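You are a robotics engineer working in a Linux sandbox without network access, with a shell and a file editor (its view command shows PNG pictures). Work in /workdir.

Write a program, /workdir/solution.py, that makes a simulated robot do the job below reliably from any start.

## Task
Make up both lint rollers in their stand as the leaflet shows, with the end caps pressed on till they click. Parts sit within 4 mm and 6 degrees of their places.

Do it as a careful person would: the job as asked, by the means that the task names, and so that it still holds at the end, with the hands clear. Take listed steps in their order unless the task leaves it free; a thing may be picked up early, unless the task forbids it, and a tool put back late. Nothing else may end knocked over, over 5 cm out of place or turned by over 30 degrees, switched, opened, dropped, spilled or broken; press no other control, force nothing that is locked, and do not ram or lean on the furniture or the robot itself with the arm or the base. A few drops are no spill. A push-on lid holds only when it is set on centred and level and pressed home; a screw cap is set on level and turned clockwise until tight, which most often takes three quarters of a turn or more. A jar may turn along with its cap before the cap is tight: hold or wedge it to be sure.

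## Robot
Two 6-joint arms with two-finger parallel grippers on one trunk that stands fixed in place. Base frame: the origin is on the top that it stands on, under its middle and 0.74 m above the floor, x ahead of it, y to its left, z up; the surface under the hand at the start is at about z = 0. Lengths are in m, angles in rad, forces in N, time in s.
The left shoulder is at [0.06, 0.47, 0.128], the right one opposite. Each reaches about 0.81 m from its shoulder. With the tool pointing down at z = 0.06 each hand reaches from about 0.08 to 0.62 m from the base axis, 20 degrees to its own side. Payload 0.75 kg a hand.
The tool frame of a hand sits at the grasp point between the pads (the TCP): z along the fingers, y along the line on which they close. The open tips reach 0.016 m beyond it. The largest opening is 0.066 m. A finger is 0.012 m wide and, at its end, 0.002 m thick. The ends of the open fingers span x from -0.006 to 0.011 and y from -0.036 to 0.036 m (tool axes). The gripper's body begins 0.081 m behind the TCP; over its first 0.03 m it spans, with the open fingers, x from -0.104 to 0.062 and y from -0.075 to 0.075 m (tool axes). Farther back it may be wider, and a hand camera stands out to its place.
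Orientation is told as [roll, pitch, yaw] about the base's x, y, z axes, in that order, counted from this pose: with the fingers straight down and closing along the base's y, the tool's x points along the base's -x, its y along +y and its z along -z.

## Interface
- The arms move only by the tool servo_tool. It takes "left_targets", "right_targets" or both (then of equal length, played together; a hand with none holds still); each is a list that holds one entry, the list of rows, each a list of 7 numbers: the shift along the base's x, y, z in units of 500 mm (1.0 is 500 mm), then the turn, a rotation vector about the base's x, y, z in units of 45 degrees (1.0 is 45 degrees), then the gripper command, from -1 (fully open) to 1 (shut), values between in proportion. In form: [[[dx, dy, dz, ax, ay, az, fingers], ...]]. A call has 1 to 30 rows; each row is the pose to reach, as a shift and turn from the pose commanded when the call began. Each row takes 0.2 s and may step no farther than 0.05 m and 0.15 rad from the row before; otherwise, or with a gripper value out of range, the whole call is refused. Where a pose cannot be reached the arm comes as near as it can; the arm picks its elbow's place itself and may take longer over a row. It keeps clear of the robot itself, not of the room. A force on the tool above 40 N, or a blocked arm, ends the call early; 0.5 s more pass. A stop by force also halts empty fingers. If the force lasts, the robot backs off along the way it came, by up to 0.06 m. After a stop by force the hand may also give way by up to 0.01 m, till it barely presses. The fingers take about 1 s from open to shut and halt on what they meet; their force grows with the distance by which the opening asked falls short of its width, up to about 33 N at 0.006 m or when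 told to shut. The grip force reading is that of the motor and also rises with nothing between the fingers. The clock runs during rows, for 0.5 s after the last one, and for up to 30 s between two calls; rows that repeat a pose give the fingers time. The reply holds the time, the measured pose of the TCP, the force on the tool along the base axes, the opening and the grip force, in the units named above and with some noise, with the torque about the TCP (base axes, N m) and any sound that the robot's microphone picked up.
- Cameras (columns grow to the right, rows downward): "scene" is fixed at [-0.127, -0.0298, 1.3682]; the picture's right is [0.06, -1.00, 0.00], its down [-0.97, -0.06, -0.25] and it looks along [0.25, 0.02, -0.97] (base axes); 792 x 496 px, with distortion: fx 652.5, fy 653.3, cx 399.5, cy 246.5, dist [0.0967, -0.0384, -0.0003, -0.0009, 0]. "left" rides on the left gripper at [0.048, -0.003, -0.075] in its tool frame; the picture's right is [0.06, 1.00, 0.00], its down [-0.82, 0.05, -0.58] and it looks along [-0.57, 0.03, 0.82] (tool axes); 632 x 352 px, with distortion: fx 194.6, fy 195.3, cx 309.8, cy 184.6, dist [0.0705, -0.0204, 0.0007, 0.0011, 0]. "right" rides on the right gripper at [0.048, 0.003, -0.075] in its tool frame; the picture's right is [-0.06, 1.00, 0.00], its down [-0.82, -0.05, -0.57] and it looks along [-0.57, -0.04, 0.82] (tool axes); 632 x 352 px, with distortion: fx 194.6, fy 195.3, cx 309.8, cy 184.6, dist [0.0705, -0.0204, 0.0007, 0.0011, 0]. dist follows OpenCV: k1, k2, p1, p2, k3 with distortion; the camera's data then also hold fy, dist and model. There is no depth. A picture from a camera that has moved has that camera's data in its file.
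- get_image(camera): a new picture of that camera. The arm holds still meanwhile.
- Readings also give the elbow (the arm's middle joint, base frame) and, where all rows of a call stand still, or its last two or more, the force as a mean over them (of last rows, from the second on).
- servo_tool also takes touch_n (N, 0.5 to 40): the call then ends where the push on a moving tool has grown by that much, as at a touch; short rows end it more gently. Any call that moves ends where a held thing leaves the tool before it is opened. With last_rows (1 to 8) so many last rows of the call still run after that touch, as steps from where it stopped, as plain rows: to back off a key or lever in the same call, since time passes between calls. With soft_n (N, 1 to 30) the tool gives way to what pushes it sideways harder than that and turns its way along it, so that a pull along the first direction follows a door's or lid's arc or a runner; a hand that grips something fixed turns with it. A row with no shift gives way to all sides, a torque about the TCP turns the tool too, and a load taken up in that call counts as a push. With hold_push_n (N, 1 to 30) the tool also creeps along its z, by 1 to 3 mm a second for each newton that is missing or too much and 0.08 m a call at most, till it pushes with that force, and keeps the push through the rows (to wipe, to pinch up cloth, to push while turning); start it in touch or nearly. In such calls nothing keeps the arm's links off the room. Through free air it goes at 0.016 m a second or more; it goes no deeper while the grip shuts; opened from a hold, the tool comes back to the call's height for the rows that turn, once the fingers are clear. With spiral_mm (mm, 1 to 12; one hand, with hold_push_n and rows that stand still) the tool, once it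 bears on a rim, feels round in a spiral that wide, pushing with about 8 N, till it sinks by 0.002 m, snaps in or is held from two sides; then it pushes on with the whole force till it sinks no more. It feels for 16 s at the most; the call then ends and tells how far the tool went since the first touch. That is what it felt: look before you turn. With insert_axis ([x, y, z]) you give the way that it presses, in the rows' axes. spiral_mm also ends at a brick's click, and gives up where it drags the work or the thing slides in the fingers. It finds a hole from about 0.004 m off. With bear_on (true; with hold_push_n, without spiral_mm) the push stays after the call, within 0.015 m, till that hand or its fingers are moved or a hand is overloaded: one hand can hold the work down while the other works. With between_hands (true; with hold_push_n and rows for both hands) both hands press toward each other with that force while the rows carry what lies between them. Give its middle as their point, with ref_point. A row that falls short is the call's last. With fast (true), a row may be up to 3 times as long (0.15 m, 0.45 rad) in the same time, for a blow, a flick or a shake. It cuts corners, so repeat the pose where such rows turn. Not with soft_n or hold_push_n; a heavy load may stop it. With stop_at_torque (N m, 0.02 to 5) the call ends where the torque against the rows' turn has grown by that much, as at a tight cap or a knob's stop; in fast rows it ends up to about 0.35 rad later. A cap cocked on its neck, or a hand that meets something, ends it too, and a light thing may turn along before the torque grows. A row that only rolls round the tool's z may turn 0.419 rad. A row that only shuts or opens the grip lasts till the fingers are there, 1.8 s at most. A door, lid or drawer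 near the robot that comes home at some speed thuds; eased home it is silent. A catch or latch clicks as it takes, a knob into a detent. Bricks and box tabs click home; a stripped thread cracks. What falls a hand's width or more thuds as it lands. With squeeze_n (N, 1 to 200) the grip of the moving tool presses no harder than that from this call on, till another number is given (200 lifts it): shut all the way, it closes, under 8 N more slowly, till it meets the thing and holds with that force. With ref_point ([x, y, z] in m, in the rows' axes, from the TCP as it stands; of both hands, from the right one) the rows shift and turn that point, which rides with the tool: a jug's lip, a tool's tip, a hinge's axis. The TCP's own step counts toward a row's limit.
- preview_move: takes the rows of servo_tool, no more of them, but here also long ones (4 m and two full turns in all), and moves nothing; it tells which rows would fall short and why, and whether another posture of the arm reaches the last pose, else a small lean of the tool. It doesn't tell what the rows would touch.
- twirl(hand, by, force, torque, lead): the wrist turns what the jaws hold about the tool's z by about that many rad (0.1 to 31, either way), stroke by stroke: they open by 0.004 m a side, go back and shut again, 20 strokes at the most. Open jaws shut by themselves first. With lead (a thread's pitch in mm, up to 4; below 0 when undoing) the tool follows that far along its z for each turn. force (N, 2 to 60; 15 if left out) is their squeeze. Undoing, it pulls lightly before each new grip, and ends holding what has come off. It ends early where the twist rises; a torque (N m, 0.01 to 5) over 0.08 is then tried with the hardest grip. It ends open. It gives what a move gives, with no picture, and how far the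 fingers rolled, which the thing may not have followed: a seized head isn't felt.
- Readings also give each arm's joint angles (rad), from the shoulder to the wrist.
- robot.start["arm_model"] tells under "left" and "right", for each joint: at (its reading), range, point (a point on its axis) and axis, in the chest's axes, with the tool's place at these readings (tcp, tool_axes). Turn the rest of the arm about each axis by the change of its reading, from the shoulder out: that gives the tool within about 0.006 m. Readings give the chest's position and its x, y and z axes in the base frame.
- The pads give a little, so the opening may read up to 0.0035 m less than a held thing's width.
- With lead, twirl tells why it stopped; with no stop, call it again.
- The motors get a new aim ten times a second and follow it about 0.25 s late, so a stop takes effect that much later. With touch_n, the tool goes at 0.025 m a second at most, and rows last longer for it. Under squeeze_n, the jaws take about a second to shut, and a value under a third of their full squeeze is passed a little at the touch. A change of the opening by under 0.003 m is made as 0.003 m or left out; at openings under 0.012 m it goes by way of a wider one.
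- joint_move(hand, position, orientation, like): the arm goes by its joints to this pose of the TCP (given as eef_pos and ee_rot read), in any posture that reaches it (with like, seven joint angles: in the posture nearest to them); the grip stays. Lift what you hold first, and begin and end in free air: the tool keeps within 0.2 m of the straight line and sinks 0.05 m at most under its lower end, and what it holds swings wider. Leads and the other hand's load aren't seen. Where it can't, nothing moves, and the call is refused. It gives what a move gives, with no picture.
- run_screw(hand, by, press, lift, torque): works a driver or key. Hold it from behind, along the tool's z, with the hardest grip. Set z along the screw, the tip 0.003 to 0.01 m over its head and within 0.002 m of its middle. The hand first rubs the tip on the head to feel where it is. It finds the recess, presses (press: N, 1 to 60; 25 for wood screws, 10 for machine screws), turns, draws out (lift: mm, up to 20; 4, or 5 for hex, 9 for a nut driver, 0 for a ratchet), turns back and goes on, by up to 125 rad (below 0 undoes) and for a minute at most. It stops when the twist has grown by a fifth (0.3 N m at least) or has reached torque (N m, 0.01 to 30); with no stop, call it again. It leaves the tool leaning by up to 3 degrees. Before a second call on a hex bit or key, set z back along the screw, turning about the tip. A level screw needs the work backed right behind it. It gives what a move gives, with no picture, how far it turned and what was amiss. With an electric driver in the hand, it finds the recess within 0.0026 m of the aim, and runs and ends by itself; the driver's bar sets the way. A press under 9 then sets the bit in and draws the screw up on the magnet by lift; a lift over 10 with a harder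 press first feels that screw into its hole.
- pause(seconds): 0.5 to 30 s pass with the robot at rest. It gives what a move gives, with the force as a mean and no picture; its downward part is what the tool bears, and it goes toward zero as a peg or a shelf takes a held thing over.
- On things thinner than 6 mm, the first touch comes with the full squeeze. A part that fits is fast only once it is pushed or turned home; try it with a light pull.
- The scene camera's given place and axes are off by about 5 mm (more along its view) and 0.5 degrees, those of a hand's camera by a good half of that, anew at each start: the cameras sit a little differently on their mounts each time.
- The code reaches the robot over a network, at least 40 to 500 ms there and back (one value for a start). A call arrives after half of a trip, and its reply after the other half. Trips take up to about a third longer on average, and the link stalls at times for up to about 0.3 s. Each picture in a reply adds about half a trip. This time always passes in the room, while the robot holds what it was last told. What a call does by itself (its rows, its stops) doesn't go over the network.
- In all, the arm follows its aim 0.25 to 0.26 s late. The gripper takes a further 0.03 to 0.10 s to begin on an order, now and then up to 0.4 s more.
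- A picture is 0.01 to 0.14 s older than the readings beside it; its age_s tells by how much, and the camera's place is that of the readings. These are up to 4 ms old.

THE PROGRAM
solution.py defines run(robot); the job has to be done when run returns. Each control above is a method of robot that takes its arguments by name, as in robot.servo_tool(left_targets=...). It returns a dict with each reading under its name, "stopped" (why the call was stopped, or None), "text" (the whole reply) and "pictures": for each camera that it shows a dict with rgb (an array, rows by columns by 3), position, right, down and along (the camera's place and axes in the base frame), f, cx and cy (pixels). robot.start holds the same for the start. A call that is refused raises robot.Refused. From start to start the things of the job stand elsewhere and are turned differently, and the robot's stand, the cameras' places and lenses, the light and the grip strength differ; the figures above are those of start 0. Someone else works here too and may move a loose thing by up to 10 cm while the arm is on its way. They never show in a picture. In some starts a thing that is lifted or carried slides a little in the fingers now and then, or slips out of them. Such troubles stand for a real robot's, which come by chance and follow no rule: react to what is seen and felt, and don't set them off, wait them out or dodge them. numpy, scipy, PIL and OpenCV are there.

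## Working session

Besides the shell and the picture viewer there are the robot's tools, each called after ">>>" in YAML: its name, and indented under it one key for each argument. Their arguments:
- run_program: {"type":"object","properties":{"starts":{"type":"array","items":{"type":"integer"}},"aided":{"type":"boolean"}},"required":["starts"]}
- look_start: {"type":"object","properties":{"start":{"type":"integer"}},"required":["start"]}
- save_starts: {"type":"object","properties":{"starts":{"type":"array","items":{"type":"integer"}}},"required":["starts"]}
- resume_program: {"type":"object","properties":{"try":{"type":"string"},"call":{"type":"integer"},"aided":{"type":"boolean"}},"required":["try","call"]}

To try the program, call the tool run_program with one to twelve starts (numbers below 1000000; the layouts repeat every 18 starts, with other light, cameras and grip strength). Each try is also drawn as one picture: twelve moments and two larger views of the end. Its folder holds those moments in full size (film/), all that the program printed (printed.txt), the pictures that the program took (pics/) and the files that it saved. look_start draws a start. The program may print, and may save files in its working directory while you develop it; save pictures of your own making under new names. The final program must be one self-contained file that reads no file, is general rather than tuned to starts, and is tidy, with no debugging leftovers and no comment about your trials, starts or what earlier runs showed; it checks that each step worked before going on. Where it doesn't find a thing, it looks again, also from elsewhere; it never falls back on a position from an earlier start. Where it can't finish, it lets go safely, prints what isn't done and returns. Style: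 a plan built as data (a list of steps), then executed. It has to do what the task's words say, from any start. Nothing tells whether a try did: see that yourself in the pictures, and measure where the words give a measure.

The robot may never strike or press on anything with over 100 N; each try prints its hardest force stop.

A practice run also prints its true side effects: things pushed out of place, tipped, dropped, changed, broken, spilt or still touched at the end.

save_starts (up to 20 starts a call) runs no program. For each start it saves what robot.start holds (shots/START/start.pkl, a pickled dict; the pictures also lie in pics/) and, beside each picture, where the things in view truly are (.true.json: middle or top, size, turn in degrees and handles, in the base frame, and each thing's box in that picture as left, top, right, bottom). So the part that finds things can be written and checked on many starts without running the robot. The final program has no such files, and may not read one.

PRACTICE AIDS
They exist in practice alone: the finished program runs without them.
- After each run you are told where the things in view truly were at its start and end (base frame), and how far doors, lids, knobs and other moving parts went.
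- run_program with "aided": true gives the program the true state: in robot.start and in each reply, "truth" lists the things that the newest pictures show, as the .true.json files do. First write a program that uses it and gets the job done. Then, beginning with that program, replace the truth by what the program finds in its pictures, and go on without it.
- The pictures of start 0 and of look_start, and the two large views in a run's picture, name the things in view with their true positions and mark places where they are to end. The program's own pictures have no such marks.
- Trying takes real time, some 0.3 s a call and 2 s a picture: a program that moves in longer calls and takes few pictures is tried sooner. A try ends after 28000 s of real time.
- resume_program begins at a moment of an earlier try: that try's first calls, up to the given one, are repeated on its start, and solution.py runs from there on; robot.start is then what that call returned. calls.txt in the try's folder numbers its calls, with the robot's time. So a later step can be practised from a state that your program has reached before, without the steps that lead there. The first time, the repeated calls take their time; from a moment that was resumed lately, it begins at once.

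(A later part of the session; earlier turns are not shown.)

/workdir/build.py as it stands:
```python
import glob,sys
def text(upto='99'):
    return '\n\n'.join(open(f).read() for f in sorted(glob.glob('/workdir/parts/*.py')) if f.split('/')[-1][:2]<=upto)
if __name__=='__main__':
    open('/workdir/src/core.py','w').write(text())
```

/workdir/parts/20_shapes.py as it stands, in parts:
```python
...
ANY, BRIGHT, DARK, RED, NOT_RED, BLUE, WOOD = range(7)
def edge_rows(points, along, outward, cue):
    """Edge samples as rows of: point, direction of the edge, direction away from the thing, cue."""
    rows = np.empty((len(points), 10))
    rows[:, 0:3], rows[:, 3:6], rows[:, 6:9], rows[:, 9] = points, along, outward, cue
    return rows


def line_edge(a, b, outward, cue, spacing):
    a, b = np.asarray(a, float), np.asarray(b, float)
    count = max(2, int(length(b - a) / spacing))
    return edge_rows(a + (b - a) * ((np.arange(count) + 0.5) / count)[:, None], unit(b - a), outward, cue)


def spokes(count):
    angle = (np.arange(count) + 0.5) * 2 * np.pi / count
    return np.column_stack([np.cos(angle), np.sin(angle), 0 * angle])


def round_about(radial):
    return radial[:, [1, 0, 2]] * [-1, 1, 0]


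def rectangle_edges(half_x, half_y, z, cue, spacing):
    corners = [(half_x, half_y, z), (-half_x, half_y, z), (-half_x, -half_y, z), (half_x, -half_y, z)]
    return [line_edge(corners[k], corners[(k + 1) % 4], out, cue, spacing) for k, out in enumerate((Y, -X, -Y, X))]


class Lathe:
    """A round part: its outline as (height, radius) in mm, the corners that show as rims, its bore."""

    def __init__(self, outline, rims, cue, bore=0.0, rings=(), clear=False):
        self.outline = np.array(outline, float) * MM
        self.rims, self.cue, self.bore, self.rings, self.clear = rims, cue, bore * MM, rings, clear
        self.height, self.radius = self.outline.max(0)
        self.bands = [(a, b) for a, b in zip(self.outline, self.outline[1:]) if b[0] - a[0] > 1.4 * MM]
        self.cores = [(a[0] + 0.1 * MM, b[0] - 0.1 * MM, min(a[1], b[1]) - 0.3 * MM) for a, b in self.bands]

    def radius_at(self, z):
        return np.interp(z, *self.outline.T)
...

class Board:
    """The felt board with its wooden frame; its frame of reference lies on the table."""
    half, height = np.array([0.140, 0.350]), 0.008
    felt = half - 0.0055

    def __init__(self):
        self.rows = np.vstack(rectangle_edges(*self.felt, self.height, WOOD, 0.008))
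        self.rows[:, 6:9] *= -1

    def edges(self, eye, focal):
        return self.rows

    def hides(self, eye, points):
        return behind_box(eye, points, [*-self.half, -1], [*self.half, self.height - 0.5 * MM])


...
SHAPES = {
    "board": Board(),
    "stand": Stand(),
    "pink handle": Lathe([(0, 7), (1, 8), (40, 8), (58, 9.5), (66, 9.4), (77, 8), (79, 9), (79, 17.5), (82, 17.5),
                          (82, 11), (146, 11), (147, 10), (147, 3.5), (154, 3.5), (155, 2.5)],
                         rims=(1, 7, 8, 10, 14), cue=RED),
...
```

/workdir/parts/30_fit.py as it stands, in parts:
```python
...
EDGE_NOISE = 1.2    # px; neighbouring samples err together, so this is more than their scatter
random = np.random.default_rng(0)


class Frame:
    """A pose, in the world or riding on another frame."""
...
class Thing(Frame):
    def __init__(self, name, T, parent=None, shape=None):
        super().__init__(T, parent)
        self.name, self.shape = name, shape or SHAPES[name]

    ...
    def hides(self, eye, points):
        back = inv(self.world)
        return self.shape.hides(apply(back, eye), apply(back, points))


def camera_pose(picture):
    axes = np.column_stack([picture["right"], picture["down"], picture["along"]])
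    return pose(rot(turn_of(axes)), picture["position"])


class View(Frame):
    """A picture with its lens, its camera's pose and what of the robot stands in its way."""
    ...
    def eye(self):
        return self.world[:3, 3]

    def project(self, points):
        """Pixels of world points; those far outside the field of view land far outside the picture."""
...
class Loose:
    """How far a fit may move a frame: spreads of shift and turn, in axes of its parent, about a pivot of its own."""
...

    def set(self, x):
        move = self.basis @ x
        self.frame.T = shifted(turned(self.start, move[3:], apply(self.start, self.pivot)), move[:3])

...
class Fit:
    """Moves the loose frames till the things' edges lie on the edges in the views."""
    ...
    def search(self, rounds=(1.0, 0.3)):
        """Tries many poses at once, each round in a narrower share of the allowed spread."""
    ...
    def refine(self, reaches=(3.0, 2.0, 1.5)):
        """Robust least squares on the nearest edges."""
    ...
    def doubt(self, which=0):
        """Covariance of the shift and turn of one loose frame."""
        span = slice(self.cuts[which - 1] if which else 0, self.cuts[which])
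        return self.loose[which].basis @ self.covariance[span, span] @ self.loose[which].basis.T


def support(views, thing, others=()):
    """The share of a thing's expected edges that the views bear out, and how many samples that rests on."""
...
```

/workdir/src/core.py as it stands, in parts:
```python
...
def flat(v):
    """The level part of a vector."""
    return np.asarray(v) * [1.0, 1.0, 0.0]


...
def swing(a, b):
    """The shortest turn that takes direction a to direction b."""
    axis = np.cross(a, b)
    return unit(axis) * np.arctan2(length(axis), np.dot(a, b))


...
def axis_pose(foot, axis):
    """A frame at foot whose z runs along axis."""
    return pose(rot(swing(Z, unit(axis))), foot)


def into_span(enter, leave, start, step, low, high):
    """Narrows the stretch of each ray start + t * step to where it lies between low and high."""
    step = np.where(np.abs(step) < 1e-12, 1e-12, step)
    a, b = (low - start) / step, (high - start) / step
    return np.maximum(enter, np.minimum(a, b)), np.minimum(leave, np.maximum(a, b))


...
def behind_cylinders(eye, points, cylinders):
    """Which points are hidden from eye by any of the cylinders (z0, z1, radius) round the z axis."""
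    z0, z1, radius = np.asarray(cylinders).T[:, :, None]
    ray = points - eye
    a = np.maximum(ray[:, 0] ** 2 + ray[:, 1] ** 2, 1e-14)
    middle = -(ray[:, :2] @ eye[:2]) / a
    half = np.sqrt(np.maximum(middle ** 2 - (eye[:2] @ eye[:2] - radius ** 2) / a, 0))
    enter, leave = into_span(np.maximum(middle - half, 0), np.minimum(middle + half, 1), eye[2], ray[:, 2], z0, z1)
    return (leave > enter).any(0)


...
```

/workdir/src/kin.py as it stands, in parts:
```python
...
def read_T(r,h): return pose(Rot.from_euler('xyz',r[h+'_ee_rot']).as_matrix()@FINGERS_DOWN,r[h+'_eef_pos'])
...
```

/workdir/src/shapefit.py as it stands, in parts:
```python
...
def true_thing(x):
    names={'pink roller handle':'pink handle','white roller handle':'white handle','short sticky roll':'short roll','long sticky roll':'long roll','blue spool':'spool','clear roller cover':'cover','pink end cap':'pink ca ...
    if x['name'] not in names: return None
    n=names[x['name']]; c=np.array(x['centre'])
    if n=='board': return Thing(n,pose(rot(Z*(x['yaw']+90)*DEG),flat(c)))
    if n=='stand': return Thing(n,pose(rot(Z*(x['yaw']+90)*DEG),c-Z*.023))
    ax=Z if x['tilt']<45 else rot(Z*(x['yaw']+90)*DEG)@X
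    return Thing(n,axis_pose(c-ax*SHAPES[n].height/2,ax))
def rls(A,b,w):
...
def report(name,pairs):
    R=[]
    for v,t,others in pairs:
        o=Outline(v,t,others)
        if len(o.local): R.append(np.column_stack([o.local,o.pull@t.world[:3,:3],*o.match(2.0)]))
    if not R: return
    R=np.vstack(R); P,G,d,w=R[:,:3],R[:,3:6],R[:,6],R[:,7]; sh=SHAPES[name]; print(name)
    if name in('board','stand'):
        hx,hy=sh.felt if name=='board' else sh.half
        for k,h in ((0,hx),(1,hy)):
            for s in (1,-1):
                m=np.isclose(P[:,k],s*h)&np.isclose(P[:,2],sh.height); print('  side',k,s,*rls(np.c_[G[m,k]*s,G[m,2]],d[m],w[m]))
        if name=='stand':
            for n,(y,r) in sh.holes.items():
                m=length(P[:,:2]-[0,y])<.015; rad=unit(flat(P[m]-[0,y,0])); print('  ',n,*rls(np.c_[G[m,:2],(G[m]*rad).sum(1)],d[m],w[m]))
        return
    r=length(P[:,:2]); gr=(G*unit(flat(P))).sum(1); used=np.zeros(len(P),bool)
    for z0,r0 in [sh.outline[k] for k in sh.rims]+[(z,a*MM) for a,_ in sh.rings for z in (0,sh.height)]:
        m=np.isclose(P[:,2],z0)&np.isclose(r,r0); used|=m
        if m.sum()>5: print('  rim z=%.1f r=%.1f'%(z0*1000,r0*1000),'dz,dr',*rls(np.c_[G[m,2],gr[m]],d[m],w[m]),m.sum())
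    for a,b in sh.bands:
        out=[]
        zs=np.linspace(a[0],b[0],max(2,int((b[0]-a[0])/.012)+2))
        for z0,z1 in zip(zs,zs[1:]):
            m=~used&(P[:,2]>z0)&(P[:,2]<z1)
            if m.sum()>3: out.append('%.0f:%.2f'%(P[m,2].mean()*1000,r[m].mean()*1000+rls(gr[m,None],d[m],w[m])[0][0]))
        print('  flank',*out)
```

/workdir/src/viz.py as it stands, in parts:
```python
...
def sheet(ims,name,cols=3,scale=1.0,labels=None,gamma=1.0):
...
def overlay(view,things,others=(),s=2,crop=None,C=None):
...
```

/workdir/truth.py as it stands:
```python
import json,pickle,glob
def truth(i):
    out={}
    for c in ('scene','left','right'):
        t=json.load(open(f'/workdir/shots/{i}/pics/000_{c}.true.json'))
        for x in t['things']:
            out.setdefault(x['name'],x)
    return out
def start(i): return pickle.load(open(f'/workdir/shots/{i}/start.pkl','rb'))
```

```bash
cd /workdir; grep -v "^left\|^right\|^chest\|^ pos" runs/007_start0/out.txt;  grep -v "^left\|^right\|^chest\|^ pos" runs/007_start6/out.txt
```

```text
[ 1.3 -0.1  2.  -0.9  0.7  1.2]
jm t 1.6857142857142857 
 mean [-3.  -0.7  0.6 -3.  -4.5  3.1  1.   0.   0.6  4.4 -1.  -0.7  1.8 -0.1  3.9] 
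 std  [ 1.7  1.5  1.8  2.4  4.1  3.9  0.2  0.2  0.3  1.7  1.1  2.9  0.6  0.4  0.6] 
one t 1.6857142857142857 
 mean [-4.5 -1.3  0.2 -0.2 -6.4 -2.7  1.2  0.1  0.8  3.7 -1.1  2.   1.5  0.2  3.9] 
 std  [ 3.4  4.2  3.9  3.3  3.3  4.6  1.   1.2  1.1  2.2  1.5  2.7  0.2  0.7  0.7] 
twenty t 5.485714285714286 
 mean [-1.2  1.3  1.5 -0.9 -0.7  1.1  0.4 -0.4 -1.  -1.7  0.5 -1.2  0.3 -1.2  2.8] 
 std  [ 2.1  1.5  1.2  6.4  2.6  7.   0.6  0.5  0.4  1.7  2.9  2.7  0.6  1.8  0.8] 
far t 5.557142857142858 
 mean [-3.3 -1.2  0.4  1.  -3.9 -1.6  0.9 -0.2  0.5  2.7  0.3  0.3  1.6  0.2  3.6] 
 std  [ 1.2  1.9  3.3  3.8  4.2  2.8  0.3  0.7  0.7  1.3  2.7  2.7  0.3  0.6  0.4] 
tiny t 2.5428571428571423 
 mean [-1.9 -0.7  0.9  3.6 -2.  -1.7  0.2 -0.3 -0.3  1.   2.7 -0.6  0.9 -0.9  3.5] 
 std  [ 2.   1.6  2.1  4.3  3.3  4.7  0.5  0.5  0.3  2.5  1.8  1.   0.8  1.2  0.8] 
tinyjm t 2.5 
 mean [-2.8  0.4  1.2  1.3 -3.  -0.1  0.7 -0.3 -0.6  0.7  1.8 -1.   1.4 -0.4  4.4] 
 std  [ 1.1  1.4  1.8  1.7  3.8  2.3  0.3  0.5  0.3  2.1  1.   2.9  0.7  0.9  1.2] 
still t 2.9000000000000017 
 mean [-3.1  0.3  1.7  2.3 -4.3 -1.3  0.6 -0.3 -0.8  0.9  2.5  0.1  1.1 -0.9  3.4] 
 std  [ 1.4  1.2  1.8  4.2  3.8  3.4  0.4  0.3  0.5  1.5  2.5  2.7  0.8  1.1  1.1] 
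clock: 168.5
[ 1.3 -0.1  2.  -0.9  0.7  1.2]
jm t 1.5857142857142856 
 mean [-3.2  0.2 -1.7 -0.8 -4.  -1.5  1.1  0.5  0.9  3.1 -1.4  0.9  1.6  0.8  4.2] 
 std  [ 1.5  0.8  1.8  5.5  2.4  6.6  0.2  0.3  0.3  1.9  2.   2.2  0.4  0.7  0.9] 
one t 1.5714285714285714 
 mean [-3.2 -2.1 -1.   2.7 -2.6 -4.6  0.8 -0.2  1.2  2.6 -0.2  0.7  1.6  0.7  3.9] 
 std  [ 2.8  2.9  4.6  4.2  1.8  6.9  1.   0.8  0.8  1.9  2.5  2.4  0.5  0.5  0.5] 
twenty t 5.342857142857143 
 mean [-2.6  0.2  2.3 -0.4 -2.7  3.8  0.7 -0.6 -0.8  1.7  2.2 -2.8  1.  -0.5  4.2] 
 std  [ 0.6  1.2  1.4  4.8  2.   4.8  0.4  0.3  0.5  2.6  2.4  1.5  0.7  1.6  2.1] 
far t 5.457142857142857 
 mean [-3.3  0.6  0.9 -0.8 -5.1  3.5  0.9  0.1 -0.3  4.1  1.7 -1.6  1.2  0.6  4.3] 
 std  [ 1.1  2.9  3.   3.6  1.7  2.6  0.3  0.8  0.5  1.7  2.2  0.5  1.1  0.7  0.7] 
tiny t 2.3285714285714283 
 mean [-2.8  1.  -1.   2.  -3.4 -0.   0.7  0.3 -0.   2.8  2.1 -1.   1.3  0.6  4.2] 
 std  [ 1.3  0.8  1.3  2.5  2.4  4.3  0.3  0.4  0.4  2.2  1.4  2.2  0.4  0.8  0.7] 
tinyjm t 2.3285714285714283 
 mean [-2.9  0.5  0.   2.7 -2.9 -0.5  0.7 -0.1 -0.3  1.8  2.6 -1.4  0.6 -0.1  4. ] 
 std  [ 1.   0.6  1.   1.6  2.8  3.   0.3  0.4  0.5  2.9  0.6  1.4  0.4  1.2  0.9] 
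still t 2.7285714285714278 
 mean [-2.8  1.1 -0.9  3.8 -2.2 -3.9  0.7  0.1 -0.3 -0.1  1.9  0.1  1.2  0.   3.9] 
 std  [ 1.2  1.   1.2  3.5  2.3  4.5  0.2  0.3  0.2  1.4  1.8  2.4  0.4  0.4  0.6] 
clock: 161.0
```

```bash
cd /workdir
cat > parts/10_geometry.py <<'EOF'
from collections import namedtuple
from itertools import product

import cv2
import numpy as np
from scipy import ndimage
from scipy.spatial.transform import Rotation

# ---------------------------------------------------------------------------------------------
# Rigid geometry
# ---------------------------------------------------------------------------------------------

X, Y, Z = np.eye(3)
MM = 0.001
DEG = np.pi / 180
random = np.random.default_rng(0)


class Trouble(Exception):
    """A step did not go as it should."""


def length(v):
    return np.linalg.norm(v, axis=-1)


def unit(v):
    return np.asarray(v, float) / np.maximum(length(v), 1e-12)[..., None]


def flat(v):
    """The level part of a vector."""
    return np.asarray(v) * [1.0, 1.0, 0.0]


def rot(turn):
    return Rotation.from_rotvec(turn).as_matrix()


def turn_of(R):
    return Rotation.from_matrix(R).as_rotvec()


def swing(a, b):
    """The shortest turn that takes direction a to direction b."""
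    axis = np.cross(a, b) + 1e-11 * np.cross(a, [0.6, 0.8, 0.0])
    return unit(axis) * np.arctan2(length(axis), (a * b).sum(-1))[..., None]


def pose(R=np.eye(3), p=np.zeros(3)):
    T = np.zeros(np.broadcast_shapes(np.shape(R)[:-2], np.shape(p)[:-1]) + (4, 4))
    T[..., :3, :3], T[..., :3, 3], T[..., 3, 3] = R, p, 1
    return T


def spun(axis, angle):
    """Poses turned about the x, y or z axis (0, 1 or 2)."""
    T = np.tile(np.eye(4), np.shape(angle) + (1, 1))
    i, j = (axis + 1) % 3, (axis + 2) % 3
    T[..., i, i] = T[..., j, j] = np.cos(angle)
    T[..., j, i], T[..., i, j] = np.sin(angle), -np.sin(angle)
    return T


def inv(T):
    return np.linalg.inv(T)


def apply(T, points):
    return np.asarray(points) @ T[:3, :3].T + T[:3, 3]


def apply_each(poses, points):
    return points @ poses[..., :3, :3].swapaxes(-1, -2) + poses[..., None, :3, 3]


def shifted(T, shift):
    return pose(T[..., :3, :3], T[..., :3, 3] + shift)


def turned(T, turn, pivot):
    R = rot(turn)
    return pose(R, pivot - R @ pivot) @ T


def difference(A, B):
    """The shift and the turn that take pose B to pose A."""
    turn = turn_of(A[..., :3, :3] @ B[..., :3, :3].swapaxes(-1, -2))
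    return np.concatenate([A[..., :3, 3] - B[..., :3, 3], turn], -1)


def between(A, B, count):
    """Poses on the straight way from A to B, without A."""
    move = np.linspace(0, 1, count + 1)[1:, None] * difference(B, A)
    return pose(rot(move[:, 3:]) @ A[:3, :3], A[:3, 3] + move[:, :3])


def axis_pose(foot, axis):
    """A frame at foot whose z runs along axis."""
    return pose(rot(swing(Z, unit(axis))), foot)


def into_span(enter, leave, start, step, low, high):
    """Narrows the stretch of each ray start + t * step to where it lies between low and high."""
    step = np.where(np.abs(step) < 1e-12, 1e-12, step)
    a, b = (low - start) / step, (high - start) / step
    return np.maximum(enter, np.minimum(a, b)), np.minimum(leave, np.maximum(a, b))


def behind_box(eye, points, low, high):
    enter, leave = 0.0, 1.0
    for k in range(3):
        enter, leave = into_span(enter, leave, eye[k], points[:, k] - eye[k], low[k], high[k])
    return leave > enter


def behind_cylinders(eye, points, cylinders):
    """Which points are hidden from eye by any of the cylinders (z0, z1, radius) round the z axis."""
    z0, z1, radius = np.asarray(cylinders).T[:, :, None]
    ray = points - eye
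    a = np.maximum(ray[:, 0] ** 2 + ray[:, 1] ** 2, 1e-14)
    middle = -(ray[:, :2] @ eye[:2]) / a
    half = np.sqrt(np.maximum(middle ** 2 - (eye[:2] @ eye[:2] - radius ** 2) / a, 0))
    enter, leave = into_span(np.maximum(middle - half, 0), np.minimum(middle + half, 1), eye[2], ray[:, 2], z0, z1)
    return (leave > enter).any(0)


def behind_balls(eye, points, centres, radii):
    ray = points - eye
    reach = length(ray)[:, None]
    along = (ray / reach) @ (centres - eye).T
    nearest = np.clip(along, 0, reach)
    return (((centres - eye) ** 2).sum(1) - 2 * nearest * along + nearest ** 2 < radii ** 2).any(1)


def outside(*beyond):
    """Signed distance from a solid, given how far points lie beyond it along each of its axes."""
    return np.sqrt(sum(np.maximum(b, 0) ** 2 for b in beyond)) + np.minimum(np.maximum.reduce(beyond), 0)
EOF
python3 - <<'EOF'
s=open('/workdir/parts/20_shapes.py').read()
a=s.index("class Board:")
s=s[:a].rstrip('\n')+'''

    def distance(self, points):
        radial, z = np.hypot(points[..., 0], points[..., 1]), points[..., 2]
        return np.minimum.reduce([outside(radial - radius, np.maximum(z0 - z, z - z1)) for z0, z1, radius in self.hull])

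    def balls(self):
        """Balls (x, y, z, radius) that fill the part."""
        rows = []
        for z0, z1, radius in self.hull:
            size = min(radius, max((z1 - z0) / 2, 4 * MM), 12 * MM)
            ring = spokes(6 if radius > size else 1) * (radius - size)
            for z in np.linspace(z0 + size, z1 - size, int(np.ceil((z1 - z0) / size / 2))):
                rows += [[x, y, z, size] for x, y, _ in ring]
        return np.array(rows)


class Box:
    """A solid between two corners, with any edges of it that are looked for."""

    def __init__(self, low, high, rows=()):
        self.low, self.high, self.rows = np.array(low, float), np.array(high, float), rows

    def edges(self, eye, focal):
        return np.vstack(self.rows)

    def hides(self, eye, points):
        return behind_box(eye, points, self.low + 0.4 * MM, self.high - 0.4 * MM)

    def distance(self, points):
        return outside(*(np.maximum(self.low[k] - points[..., k], points[..., k] - self.high[k]) for k in range(3)))


class Board(Box):
    """The felt board with its wooden frame."""
    half, height = np.array([0.140, 0.350]), 0.008

    def __init__(self):
        felt = np.vstack(rectangle_edges(*self.half - 0.0055, self.height, WOOD, 0.008))
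        felt[:, 6:9] *= -1
        super().__init__([*-self.half, -0.02], [*self.half, self.height], [felt])


class Stand(Box):
    """The block with its two holes (sideways place, radius), each named as it is labelled."""
    half, height, depth = np.array([0.042, 0.085]), 0.046, 0.040
    holes = {"HOME": (0.043, 0.0110), "TRAVEL": (-0.045, 0.0090)}

    def __init__(self):
        rows = rectangle_edges(*self.half, self.height, ANY, 0.004)
        for y, radius in self.holes.values():
            radial = spokes(32)
            rows.append(edge_rows(radial * radius + [0, y, self.height], round_about(radial), radial, DARK))
        for corner in self.half * [(1, 1), (1, -1), (-1, 1), (-1, -1)]:
            rows.append(line_edge([*corner, 0.012], [*corner, self.height], unit([*np.sign(corner), 0]), ANY, 0.005))
        super().__init__([*-self.half, 0], [*self.half, self.height], rows)

    def edges(self, eye, focal):
        rows = np.vstack(self.rows)
        beyond = rows[:, :3] + unit(rows[:, :3] - eye) * 0.01
        rows[(rows[:, 9] == ANY) & ~self.hides(eye, beyond), 9] = NOT_RED
        return rows


class Fingers:
    """The fingers as their hand's camera sees them: x, y beyond half the opening and z in mm, in tool axes."""
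    lines = [((4.8, -0.2, 15.6), (-3.9, 0.2, 14.9), (0, -1, 1), 0.8),
             ((-2.4, 0.2, 12.6), (-24.0, 6.2, -47.2), (-0.3, -1, 0), 2.0),
             ((8.0, 1.6, 17.4), (15.5, 17.3, -19.7), (1, 0, 1), 1.5),
             ((23.7, 10.7, -43.1), (26.0, 22.2, -44.8), (1, 0, 1), 1.0)]
    corners = [(5, -0.5, 16), (8, 1.6, 18), (-4, 0, 15), (-26, 5, -52), (-24, 3, -75), (-24, 120, -75), (25, 20, -40),
               (26, 90, -40)]

    def __init__(self, opening):
        self.opening = opening

    def place(self, points, side):
        return (np.array(points) * MM + Y * self.opening / 2) * [1, side, 1]

    def edges(self, eye, focal):
        return np.vstack([line_edge(*self.place([a, b], side), np.multiply(outward, [1, side, 1]), DARK, spacing * MM)
                          for side in (1, -1) for a, b, outward, spacing in self.lines])

    def hides(self, eye, points):
        return np.zeros(len(points), bool)


PARTS = {
    "pink handle": Lathe([(0, 7), (1, 7.9), (40, 7.9), (58, 9.4), (66, 9.3), (77, 8), (79, 9), (79, 17.5), (82, 17.5),
                          (82, 10.9), (146, 10.9), (147, 10), (147, 3.8), (154, 3.8), (155, 2.8)],
                         rims=(1, 7, 8, 10, 14), cue=RED, hull=[(0, 79, 9.4), (79, 82, 17.5), (82, 155, 11)]),
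    "white handle": Lathe([(0, 9), (1, 10), (48, 10), (72, 11.9), (82, 11.9), (101, 9.9), (107, 10), (107, 26),
                           (109, 26), (109, 21.5), (113.5, 21.5), (113.5, 3.9), (223, 3.9), (224, 3)],
                          rims=(1, 7, 8, 10, 13), cue=BRIGHT, hull=[(0, 107, 12), (107, 114, 26), (114, 224, 4)]),
    "short roll": Lathe([(0, 16.1), (64, 16.1)], rims=(0, 1), cue=BRIGHT, rings=[(12.6, DARK)]),
    "long roll": Lathe([(0, 19.5), (100, 19.5)], rims=(0, 1), cue=BRIGHT, rings=[(16.8, DARK)]),
    "spool": Lathe([(0, 14.8), (102, 14.8)], rims=(0, 1), cue=BLUE, rings=[(4.8, DARK)]),
    "pink cap": Lathe([(0, 16.4), (15, 16.4), (16, 15)], rims=(0, 1), cue=RED),
    "white cap": Lathe([(0, 19.4), (15, 19.4), (16, 18)], rims=(0, 1), cue=BRIGHT),
    "cover": Lathe([(0, 25), (130, 25)], rims=(0, 1), cue=ANY, clear=True),
}
'''
s=s.replace('''the corners that show as rims, its bore."""

    def __init__(self, outline, rims, cue, bore=0.0, rings=(), clear=False):''','''the corners that show as rims, the rings that
    show on its ends and the cylinders (from, to, radius) that enclose it."""

    def __init__(self, outline, rims, cue, rings=(), hull=None, clear=False):''')
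s=s.replace("self.rims, self.cue, self.bore, self.rings, self.clear = rims, cue, bore * MM, rings, clear","self.rims, self.cue, self.rings, self.clear = rims, cue, rings, clear")
s=s.replace("        self.bands = [","        self.hull = np.array(hull) * MM if hull else [(0.0, self.height, self.radius)]\n        self.bands = [")
open('/workdir/parts/20_shapes.py','w').write(s)
s=open('/workdir/parts/30_fit.py').read()
s=s.replace("random = np.random.default_rng(0)\n","")
s=s.replace("shape or SHAPES[name]","shape or PARTS[name]")
s=s.replace('''        return self.shape.hides(apply(back, eye), apply(back, points))
''','''        return self.shape.hides(apply(back, eye), apply(back, points))

    def distance(self, points):
        return self.shape.distance(apply(inv(self.world), points))
''')
open('/workdir/parts/30_fit.py','w').write(s)
EOF
python3 -c "
from truth import *
s=start(0); p=s['pictures']['left']; print({k:v for k,v in p.items() if k!='rgb'}); print(s['arm_model'])"
```

```text
{'position': array([0.3073, 0.2184, 0.3144]), 'right': array([-0.0593,  0.9982,  0.0081]), 'down': array([0.8208, 0.0441, 0.5693]), 'along': array([ 0.568 ,  0.0404, -0.822 ]), 'f': 194.6, 'cx': 309.8, 'cy': 184.6, 'fy': 195.3, 'dist': array([ 0.0705, -0.0204,  0.0007,  0.0011,  0.    ]), 'model': 'radial', 'age_s': 0.024}
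{'left': {'at': [0.69848, 0.0925, 0.0, 1.42122, -0.00105, 1.63799, 0.69726], 'range': [[-3.05433, 3.05433], [-1.81514, 1.22173], [0.0, 0.0], [0.03491, 3.10669], [-3.05433, 3.05433], [-1.8326, 2.19911], [-3.05433, 3.05433]], 'point': [[0.06, 0.47, -0.048], [0.06, 0.47, 0.0], [0.06, 0.47, 0.0], [0.1267, 0.414, 0.2932], [0.2796, 0.2856, 0.3046], [0.356, 0.2214, 0.3103], [0.3553, 0.2222, 0.2056]], 'axis': [[0.0, 0.0, -1.0], [0.643, 0.7658, 0.0], [0.0, 0.0, 0.0], [0.643, 0.7658, 0.0], [-0.7646, 0.642, -0.0569], [0.643, 0.7659, 0.0011], [0.0071, -0.0074, 0.9999]], 'slides': [False, False, False, False, False, False, False], 'tcp': [0.3547, 0.2229, 0.1106], 'tool_axes': [[-1.0, 0.0003, 0.0064], [0.0003, 1.0, 0.0074], [-0.0064, 0.0074, -1.0]]}, 'right': {'at': [1.05732, 0.35797, 0.0, 0.8882, 0.0, 1.90817, 1.0554], 'range': [[-3.05433, 3.05433], [-1.81514, 1.22173], [0.0, 0.0], [0.03491, 3.10669], [-3.05433, 3.05433], [-1.8326, 2.19911], [-3.05433, 3.05433]], 'point': [[0.06, -0.47, -0.048], [0.06, -0.47, 0.0], [0.06, -0.47, 0.0], [0.139, -0.3299, 0.2602], [0.2321, -0.1648, 0.324], [0.2787, -0.0822, 0.3559], [0.278, -0.0834, 0.2511]], 'axis': [[0.0, 0.0, 1.0], [-0.8711, 0.4912, 0.0], [0.0, 0.0, 0.0], [-0.8711, 0.4912, 0.0], [0.4655, 0.8255, 0.319], [-0.8711, 0.4912, 0.0], [-0.0063, -0.011, -0.9999]], 'slides': [False, False, False, False, False, False, False], 'tcp': [0.2775, -0.0844, 0.1561], 'tool_axes': [[-1.0, -0.0012, 0.0055], [-0.0013, 0.9999, -0.011], [-0.0055, -0.011, -0.9999]]}}
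```

```bash
cd /workdir && cat > parts/40_kinematics.py <<'EOF'
# ---------------------------------------------------------------------------------------------
# The arm's build. Joint angles may be stacked along any leading axes.
# ---------------------------------------------------------------------------------------------

SIDES = {"left": 1.0, "right": -1.0}
SHOULDER = np.array([0.06, 0.47, 0.128])
UPPER_ARM, FOREARM, HAND = np.array([0.05955, 0.0, 0.3]), 0.3, 0.1997
CHAIN = [(pose(), 2), (pose(), 1), (shifted(spun(1, -90 * DEG), UPPER_ARM), 1), (pose(p=X * FOREARM), 0),
         (pose(), 1), (pose(), 0)]
TOOL = shifted(spun(1, 90 * DEG), X * HAND)
FINGERS_DOWN = np.diag([-1.0, 1.0, -1.0])
LOWEST = np.array([-3.054, -1.815, 0.035, -3.054, -1.833, -3.054])
HIGHEST = np.array([3.054, 1.222, 3.107, 3.054, 2.199, 3.054])
WIDEST = 0.066
MASSES = [(1, UPPER_ARM / 2, 0.8), (2, X * 0.15, 0.85), (5, np.array([0.08, 0.0, 0.01]), 0.75)]

# Balls (x, y, z, radius) that enclose each link; those of a finger are counted from its inner face.
UPPER_ARM_BALLS = MM * np.array([(0, 0, 160, 42), (0, 0, 220, 42), (0, 0, 285, 42), (60, 0, 300, 72)])
FOREARM_BALLS = MM * np.array([(75, 0, 0, 50), (130, 0, 0, 45), (185, 0, 0, 45), (240, 0, 0, 45), (295, 0, 0, 47)])
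GRIPPER_BALLS = MM * np.array([(0, 0, -160, 44), (0, 0, -122, 44), (-82, 0, -113, 37), (-50, 0, -122, 30),
                               (48, 0, -84, 22), (32, 0, -105, 22),
                               *((x, y, -92, 21) for x in (-9, 9) for y in (-58, -35, -12, 12, 35, 58))])
FINGER_BALLS = MM * np.array([(side * x, y, z, radius) for side in (-1, 1) for x, y, z, radius in (
    (3, 1.5, 13.5, 2.5), (4, 3, 6, 3), (5, 5, -1, 4.5), (7, 7.5, -10, 5.5), (9, 10, -20, 7), (12, 13, -31, 8.5),
    (15, 16, -43, 11), (9, 22, -62, 15), (8, 24, -76, 16))])


def links(base, joints):
    """The frames of the six links, then the tool's."""
    frames = []
    for k, (offset, axis) in enumerate(CHAIN):
        base = base @ offset @ spun(axis, joints[..., k])
        frames.append(base)
    return [*frames, base @ TOOL]


def joints_for(base, tool, bend):
    """The angles that put the tool at a pose, the wrist bent down (1) or up (-1); NaN where it is out of reach."""
    wrist = inv(base) @ tool @ inv(TOOL)
    x, y, z = np.moveaxis(wrist[..., :3, 3], -1, 0)
    upper, skew = length(UPPER_ARM), np.arctan2(UPPER_ARM[0], UPPER_ARM[2])
    cosine = (x * x + y * y + z * z - upper ** 2 - FOREARM ** 2) / (2 * upper * FOREARM)
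    elbow = np.arccos(np.clip(cosine, -1, 1))
    waist = np.arctan2(y, x)
    lean = np.arctan2(np.hypot(x, y), z) - np.arctan2(FOREARM * np.sin(elbow), upper + FOREARM * np.cos(elbow))
    M = spun(1, 90 * DEG - lean - elbow) @ spun(2, -waist) @ wrist
    joints = np.stack(np.broadcast_arrays(
        waist, lean - skew, elbow + skew, np.arctan2(bend * M[..., 1, 0], -bend * M[..., 2, 0]),
        bend * np.arccos(np.clip(M[..., 0, 0], -1, 1)), np.arctan2(bend * M[..., 0, 1], bend * M[..., 0, 2])), -1)
    within = (np.abs(cosine) < 0.96) & ((joints > LOWEST + 0.1) & (joints < HIGHEST - 0.1)).all(-1)
    return np.where(within[..., None], joints, np.nan)


def leverage(frames, point):
    """For each joint, a row: how a point that rides on the tool shifts, and how it turns."""
    axes = np.array([frame[:3, axis] for frame, (_, axis) in zip(frames, CHAIN)])
    return np.hstack([np.cross(axes, point - np.array(frames)[:6, :3, 3]), axes])


def load(joints):
    """The torque that the arm's own weight puts on each joint."""
    frames = links(pose(), joints)
    return sum(-9.81 * mass * leverage(frames, apply(frames[link], centre))[:, 2] * (np.arange(6) <= link)
               for link, centre, mass in MASSES)


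def body_balls(frames, opening):
    """Centres and radii of the balls of a whole arm, from the shoulder out."""
    finger = FINGER_BALLS + [0, opening / 2, 0, 0]
    groups = [(1, UPPER_ARM_BALLS), (2, FOREARM_BALLS), (6, GRIPPER_BALLS), (6, finger), (6, finger * [1, -1, 1, 1])]
    return (np.concatenate([apply_each(frames[link], balls[:, :3]) for link, balls in groups], -2),
            np.concatenate([balls[:, 3] for _, balls in groups]))
EOF
python3 build.py; cat > t9.py <<'EOF'
import sys; sys.path.insert(0,'src')
from core import *; from harness import load as LL; import kin
np.set_printoptions(precision=2,suppress=True,linewidth=170)
for run in ('007_start0','007_start6'):
    E=[];Tq=[];G=[]
    for n,k,r in LL(run):
        if n=='joint_move' and 'like' in k:
            c=np.array(k['like'])[[0,1,3,4,5,6]]; q=kin.ik('right',kin.read_T(r,'right'),c); fr=links(pose(p=SHOULDER*[1,-1,1]),q)
            assert np.allclose(fr[-1],kin.fk('right',q)); assert np.allclose(joints_for(pose(p=SHOULDER*[1,-1,1]),fr[-1],1),q)
            E.append(q-c); Tq.append(leverage(fr,fr[-1][:3,3])@np.r_[r['right_ft_force'],r['right_torque']]); G.append(load(q))
    E,Tq=np.array(E),np.array(Tq); s=E[:,1]>.015
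    print(np.mean(G,0)); print(E[s].mean(0)*1e3,E[~s].mean(0)*1e3); print(Tq[s].mean(0),Tq[~s].mean(0)); print('K',(Tq[s].mean(0)-Tq[~s].mean(0))/(E[s].mean(0)-E[~s].mean(0)))
    print('corr',[np.corrcoef(E[~s,j],Tq[~s,j])[0,1].round(2) for j in range(6)],Tq[~s].std(0))
EOF
python3 t9.py
```

```text
[0.   4.22 3.67 0.29 0.17 0.  ]
[ 3.1  33.05 13.39  8.12  7.15 -1.6 ] [-3.09 -0.07  0.67 -0.75 -4.37  0.43]
[0.48 2.95 2.24 0.65 0.27 0.06] [-0.36 -1.87 -1.71 -0.51 -0.35 -0.05]
K [135.45 145.57 310.66 130.95  53.41 -52.  ]
corr [np.float64(0.1), np.float64(0.18), np.float64(0.18), np.float64(-0.14), np.float64(0.21), np.float64(0.41)] [0.25 0.31 0.57 0.12 0.22 0.06]
[0.   4.22 3.67 0.29 0.17 0.  ]
[ 2.82 32.43 14.9   8.35  6.48  0.05] [-3.08  0.11 -0.4   0.94 -3.97 -1.31]
[0.35 3.08 2.66 0.76 0.44 0.09] [-0.19 -1.93 -2.03 -0.55 -0.51 -0.05]
K [ 90.95 154.82 306.57 177.1   91.43 100.6 ]
corr [np.float64(-0.12), np.float64(0.29), np.float64(0.31), np.float64(0.2), np.float64(0.34), np.float64(0.27)] [0.26 0.35 0.65 0.13 0.25 0.05]
```

```bash
cd /workdir && cat > parts/50_arm.py <<'EOF'
# ---------------------------------------------------------------------------------------------
# One arm: where it truly is, and how to bring its soft joints to a pose
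# ---------------------------------------------------------------------------------------------

SAG = np.array([0.0, 3.7, 1.9, 13.0, 10.0, 0.0]) / 1000             # rad per N m of its own weight
FRICTION = np.array([3.2, 16.5, 7.0, 4.2, 5.5, 2.5]) / 1000         # rad that a moving joint trails its command
STIFFNESS = np.array([120.0, 150.0, 300.0, 120.0, 75.0, 75.0])      # N m per rad

# What lies between the readings and the truth: joint offsets, joint flex, the base's pose, the camera's mount.
OFFSETS, FLEX, BASE, MOUNT = (slice(k, k + 6) for k in (0, 6, 12, 18))
ERROR_SPREAD = np.array([0.025] * 6 + [0.0, 0.005, 0.005, 0.02, 0.02, 0.02]
                        + [0.008, 0.008, 0.003, 0.007, 0.007, 0.007] + [0.003] * 3 + [0.007] * 3)
UNEXPLAINED = np.diag([0.8 * MM] * 3 + [0.15 * DEG] * 3) ** 2


def nudged(T, move):
    return pose(rot(move[..., 3:]) @ T[:3, :3], T[:3, 3] + move[..., :3])


class Arm:
    def __init__(self, robot, side):
        self.robot, self.side, self.held, self.sounds = robot, side, None, []
        self.shoulder = pose(p=SHOULDER * [1, SIDES[side], 1])
        self.signs = np.array([-SIDES[side], 1, 1, -SIDES[side], 1, -SIDES[side]])
        self.error, self.doubt = np.zeros(24), np.diag(ERROR_SPREAD ** 2)
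        self.lead = np.array([-FRICTION, FRICTION])
        self.hand, self.grip = Frame(pose()), WIDEST
        self.take(robot.start)
        self.aim = None
        self.told_mount = inv(self.told_tool(self.reading)) @ camera_pose(robot.start["pictures"][side])

    # Where the arm is

    @property
    def base(self):
        return nudged(self.shoulder, self.error[BASE])

    @property
    def mount(self):
        return nudged(self.told_mount, self.error[MOUNT])

    @property
    def joints(self):
        return self.reading + self.deflection(self.reading, self.error)

    @staticmethod
    def deflection(reading, error):
        return error[..., OFFSETS] + error[..., FLEX] * load(reading)

    def reading_for(self, joints):
        return joints - self.deflection(joints - self.deflection(joints, self.error), self.error)

    def told_tool(self, reading):
        return links(self.shoulder, reading)[-1]

    def tool(self, joints):
        return links(self.base, joints)[-1]

    def balls(self):
        return body_balls(links(self.base, self.joints), self.opening)

    def reach(self, tools):
        """The joint angles for tool poses near the present one."""
        joints = joints_for(self.base, tools, np.sign(self.joints[4]), margin=0.0)
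        if np.isnan(joints).any():
            raise Trouble(f"the {self.side} hand cannot reach on from here")
        return joints

    def take(self, reply):
        """Takes in the readings of a reply."""
        self.opening = reply[f"{self.side}_opening"]
        self.reading = np.delete(reply[f"{self.side}_joint angles"], 2) * self.signs
        R = Rotation.from_euler("xyz", reply[f"{self.side}_ee_rot"]).as_matrix() @ FINGERS_DOWN
        self.read_as(pose(R, reply[f"{self.side}_eef_pos"]))
        self.sounds += [line for line in reply["text"].splitlines() if "sound" in line or "hear" in line]
        if reply["stopped"]:
            self.aim = None
            raise Trouble(f"the {self.side} arm stopped: {reply['stopped']}")

    def read_as(self, tool):
        """Brings the joint readings in line with the finer reading of the tool's pose."""
        frames, weight = links(self.shoulder, self.reading), np.array([4, 4, 4, 1, 1, 1])
        slopes = leverage(frames, tool[:3, 3]) * weight
        miss = difference(tool, frames[-1]) * weight
        self.reading = self.reading + np.linalg.solve(slopes @ slopes.T + 0.005 * np.eye(6), slopes @ miss)
        self.hand.T = self.tool(self.joints)

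    def camera_model(self):
        """Where the camera should be by what is known of the errors, and how that depends on them."""
        errors = self.error + 1e-6 * np.eye(25, 24, -1)
        tools = links(nudged(self.shoulder, errors[:, BASE]), self.reading + self.deflection(self.reading, errors))[-1]
        cameras = tools @ nudged(self.told_mount, errors[:, MOUNT])
        return cameras[0], difference(cameras[1:], cameras[0]).T / 1e-6

    def find_fingers(self, picture):
        """Learns from the fingers' edges how the camera sits on the hand."""
        view = View(picture)
        view.T = self.told_mount
        fingers = Thing("fingers", pose(), shape=Fingers(self.opening))
        fit = Fit([view], [fingers], [Loose(view, 2.5 * MM, 0.3 * DEG)]).search().refine()
        if support([view], fingers)[0] > 0.5:
            self.error[MOUNT], self.doubt[MOUNT, MOUNT] = difference(view.T, self.told_mount), fit.doubt()

    def view_of(self, picture):
        """A picture of the hand's camera, placed by the readings and with the fingers masked."""
        self.read_as(camera_pose(picture) @ inv(self.told_mount))
        view, fingers = View(picture), Fingers(self.opening)
        view.T = self.hand.T @ self.mount
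        mask = np.zeros(view.free.shape, np.uint8)
        for side in (1, -1):
            corners = view.project(apply(self.hand.T, fingers.place(fingers.corners, side)))
            cv2.fillConvexPoly(mask, cv2.convexHull(corners.astype(np.int32)), 1)
        view.free = cv2.dilate(mask, np.ones((9, 9))) == 0
        return view

    def learn_from(self, view, landmarks, others):
        """Places a fresh view by the landmarks in it, and learns the arm's errors from that (a Kalman update)."""
        expected, slopes = self.camera_model()
        loose = Loose.within(view, slopes @ self.doubt @ slopes.T + UNEXPLAINED)
        fit = Fit([view], landmarks, [loose], others).search().refine()
        shares, counts = np.transpose([support([view], each, others) for each in landmarks])
        if counts.sum() < 15 or shares @ counts < 0.45 * counts.sum():
            view.T = expected
            return False
        gain = self.doubt @ slopes.T @ inv(loose.basis).T
        self.error = self.error + gain @ fit.x
        self.doubt = self.doubt - gain @ (np.eye(6) - fit.covariance) @ gain.T
        self.hand.T = view.T @ inv(self.mount)
        return True

    # Moving

    def aim_for(self, reading, way):
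        """The command that ends at a reading, each joint coming from below (1), above (-1) or resting (0)."""
        return reading - SAG * load(reading) + (self.lead[0] * (1 - way) + self.lead[1] * (1 + way)) / 2

    def send(self, aim):
        tool = self.told_tool(aim)
        angles = Rotation.from_matrix(tool[:3, :3] @ FINGERS_DOWN).as_euler("xyz")
        try:
            reply = self.robot.joint_move(hand=self.side, position=tool[:3, 3].tolist(), orientation=angles.tolist(),
                                          like=np.insert(aim * self.signs, 2, 0).tolist())
        except self.robot.Refused as refusal:
            raise Trouble(f"a move of the {self.side} arm was refused: {refusal}")
        self.aim = aim
        self.take(reply)

    def move(self, joints):
        """One move by the joints through free air; what it falls short by tells how much they trail."""
        goal = self.reading_for(joints)
        way = np.sign(goal - self.reading) * (np.abs(goal - self.reading) > 0.0006)
        self.send(self.aim_for(goal, way))
        short = np.clip(goal - self.reading, -0.006, 0.006) * np.array([0.6, 0.6, 0.5, 0.3, 0.3, 0.2])
        usual = np.array([-FRICTION, FRICTION])
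        self.lead = np.clip(self.lead + short * [way < 0, way > 0], usual - 0.012, usual + 0.012)

    def follow(self, path):
        for joints in path:
            start = self.joints
            for share in np.linspace(0, 1, int(np.abs(joints - start).max() / 0.6) + 2)[1:]:
                self.move(start + share * (joints - start))

    def relax(self):
        """Takes the strain off the joints, so that they do not creep on."""
        self.send(self.aim_for(self.reading, 0))

    def goal_for(self, tools):
        """Joint angles that move the hand, as last seen or read, to these poses."""
        return self.reach(tools @ inv(self.hand.T) @ self.tool(self.joints))

    def settle(self, tool, tolerance, point=np.zeros(3)):
        """Moves till a point of the tool lies within tolerance of where the pose puts it."""
        goal = self.goal_for(tool)
        for _ in range(4):
            self.move(goal)
            if length(apply(self.hand.T, point) - apply(self.tool(goal), point)) < tolerance:
                break
        self.relax()

    def play(self, aims, **options):
        """Sends joint commands as servo rows."""
        if self.aim is None:
            self.relax()
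        for first in range(0, len(aims), 30):
            batch = np.array(aims[first:first + 30])
            moves = difference(self.told_tool(batch), self.told_tool(self.aim)) / np.repeat([0.5, 45 * DEG], 3)
            rows = np.column_stack([moves, np.full(len(batch), 1 - 2 * self.grip / WIDEST)])
            reply = self.robot.servo_tool(**{f"{self.side}_targets": [rows.tolist()]}, **options)
            self.aim = batch[-1]
            self.take(reply)

    def glide(self, tool, step):
        """A straight move at one step a row, for the way to and from the work."""
        if self.aim is None:
            self.relax()
        move = difference(tool, self.hand.T)
        count = int(max(length(move[:3]) / step, length(move[3:]) / 0.06)) + 1
        readings = np.array([self.reading, *map(self.reading_for, self.goal_for(between(self.hand.T, tool, count)))])
        ways = np.clip(np.diff(readings, axis=0) * count / 0.001, -1, 1)
        aims = [self.aim_for(reading, way) for reading, way in zip(readings, [ways[0], *ways])]
        rest = self.aim_for(readings[-1], 0)
        self.play([*self.ramp(self.aim, aims[0]), *aims[1:], aims[-1], aims[-1], *self.ramp(aims[-1], rest)])

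    @staticmethod
    def ramp(start, end):
        return np.linspace(start, end, int(np.abs(end - start).max() / 0.012) + 2)[1:]

    def push(self, force, point):
        """Bears on what the tool touches with a force that acts at a point, then eases off again."""
        torque = leverage(links(self.base, self.joints), point)[:, :3] @ force
        strained = self.aim_for(self.reading, np.tanh(torque / 0.5)) + torque / STIFFNESS
        rest = self.aim_for(self.reading, 0)
        self.play([*self.ramp(rest, strained), strained, strained, strained, *self.ramp(strained, rest)[::-2][::-1]])

    def set_grip(self, opening, squeeze=200):
        if self.aim is None:
            self.relax()
        self.grip = min(opening, WIDEST)
        self.play([self.aim] * 2, squeeze_n=squeeze)
EOF
python3 - <<'EOF'
p='/workdir/parts/40_kinematics.py'; s=open(p).read()
s=s.replace("def joints_for(base, tool, bend):","def joints_for(base, tool, bend, margin=0.15):")
s=s.replace("(np.abs(cosine) < 0.96) & ((joints > LOWEST + 0.1) & (joints < HIGHEST - 0.1)).all(-1)","(elbow > 0.1 + 2 * margin) & ((joints > LOWEST + margin) & (joints < HIGHEST - margin)).all(-1)")
open(p,'w').write(s)
p='/workdir/parts/30_fit.py'; s=open(p).read()
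s=s.replace('''    def set(self, x):
        move = self.basis @ x''','''    @classmethod
    def within(cls, frame, covariance):
        loose = cls(frame, 1.0, 1.0)
        loose.basis = np.linalg.cholesky(covariance)
        return loose

    def set(self, x):
        move = self.basis @ x''')
open(p,'w').write(s)
EOF
python3 build.py
cat > src/shapefit_head.txt <<'EOF'
EOF
python3 - <<'EOF'
p='/workdir/src/shapefit.py'; s=open(p).read()
s=s.replace("flat(c)))","flat(c)),shape=Board())").replace("c-Z*.023))","c-Z*.023),shape=Stand())").replace("SHAPES[n]","PARTS[n]").replace("sh=SHAPES[name]","sh=pairs[0][1].shape").replace("sh.felt if","sh.half-.0055 if")
open(p,'w').write(s)
EOF
rm src/shapefit_head.txt
cat > t10.py <<'EOF'
import sys,time; sys.path.insert(0,'src')
from shapefit import *; from harness import load as LL; from viz import *; from truth import truth
np.set_printoptions(precision=1,suppress=True,linewidth=170)
for run in ('004_start0','004_start18'):
    L=LL(run)
    class R: start=L[0][2]
    arms={s:Arm(R,s) for s in SIDES}
    things={t.name:t for t in map(true_thing,truth(0).values()) if t}
    for s,a in arms.items(): a.find_fingers(R.start['pictures'][s]); print(a.error[MOUNT]*1e3)
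    ims=[];E=[];t0=time.time()
    for n,k,r in L:
        if 'clock' in r and 'left_opening' in r:
            for a in arms.values(): a.take({**r,'stopped':None})
        for s,p in r['pictures'].items():
            if s=='scene': continue
            a=arms[s]; v=a.view_of(p); v.robot_balls=arms['left' if s=='right' else 'right'].balls(); T=v.T
            ok=a.learn_from(v,[things['board'],things['stand']],list(things.values())); E.append(difference(v.T,T)*1e3)
            if not ok or len(E)<7: print(s,ok,E[-1])
            im=overlay(v,list(things.values()),s=1); im[~v.free]=im[~v.free]//2+np.uint8([0,0,90]); ims.append(im)
    print((time.time()-t0)/len(E),np.std(E[8:],0)); 
    for a in arms.values(): print(a.error*1e3)
sheet(ims[::6],'a',3,gamma=.7)
EOF
python3 t10.py
```

```text
[ 0.3  1.2 -2.5 -0.6 -1.  -1.3]
[ 0.5  1.3  1.3 -0.3  1.9 -0.6]
right True [  2.4  -3.7   2.  -37.9   5.9  18.5]
left True [ 2.3  1.2  1.2 19.  18.2 -0.4]
left True [ 1.   3.8 -1.4 -4.1  4.4 -2.2]
right True [ 0.4 -0.2  0.8  2.9  0.4 -2.3]
left True [ 0.5 -0.2 -0.1  0.4  0.   0.4]
right True [ 0.3 -0.6 -0.3  1.8  0.1 -2.6]
left False [0. 0. 0. 0. 0. 0.]
right False [0. 0. 0. 0. 0. 0.]
0.06283176422119141 [0.4 0.5 0.3 1.3 1.4 0.9]
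[ 2.   0.8  5.6 -8.1 20.4  2.4  0.  -0.   1.8 -0.1  1.9  3.2  7.5  1.9  0.3 -3.  -8.3  0.1  0.3  1.4 -2.6  1.9 -0.9 -0.1]
[  2.5   2.6  -5.5  -3.5  40.7 -15.6   0.    0.1   0.4  -0.8   1.9  -5.2   7.   -1.    0.9  -1.   -3.9   0.2   0.6   1.1   1.3  -2.5  -0.6  -1.8]
[ 4.5 -2.2 -2.2  0.5  3.3 -0.7]
[ 0.9  0.6 -0.5 -1.9 -2.  -0.8]
right True [  4.9  -6.7   0.4 -31.1  21.7  16.4]
left True [ 3.9  5.2  0.4 15.3 15.5 -3.6]
left True [-0.1  0.8 -0.5  0.4 -0.9  0.4]
right True [ 0.4  1.   3.5  4.7 -5.9  1.9]
left True [ 0.3  0.7  0.3  0.6 -0.3  1.4]
right True [ 0.1  0.2 -0.7 -0.3 -0.7  0.2]
left False [0. 0. 0. 0. 0. 0.]
0.061872916221618654 [0.5 0.4 0.3 1.5 1.6 0.9]
[ 2.4 -2.6  7.7 -8.  20.2  2.4  0.  -0.   0.8 -6.2  1.9  0.8  6.7  1.6  0.8  1.3 -5.3  0.2  4.7 -2.  -2.3  3.3  0.3  1. ]
[ -0.2   8.4  -6.1  -2.6  41.2 -15.2   0.   -0.2  -0.8  -2.9   2.5  -2.3   5.9  -2.    0.4   0.   -1.8  -0.    0.8   0.1  -0.5  -6.4  -0.8  -3.7]
```

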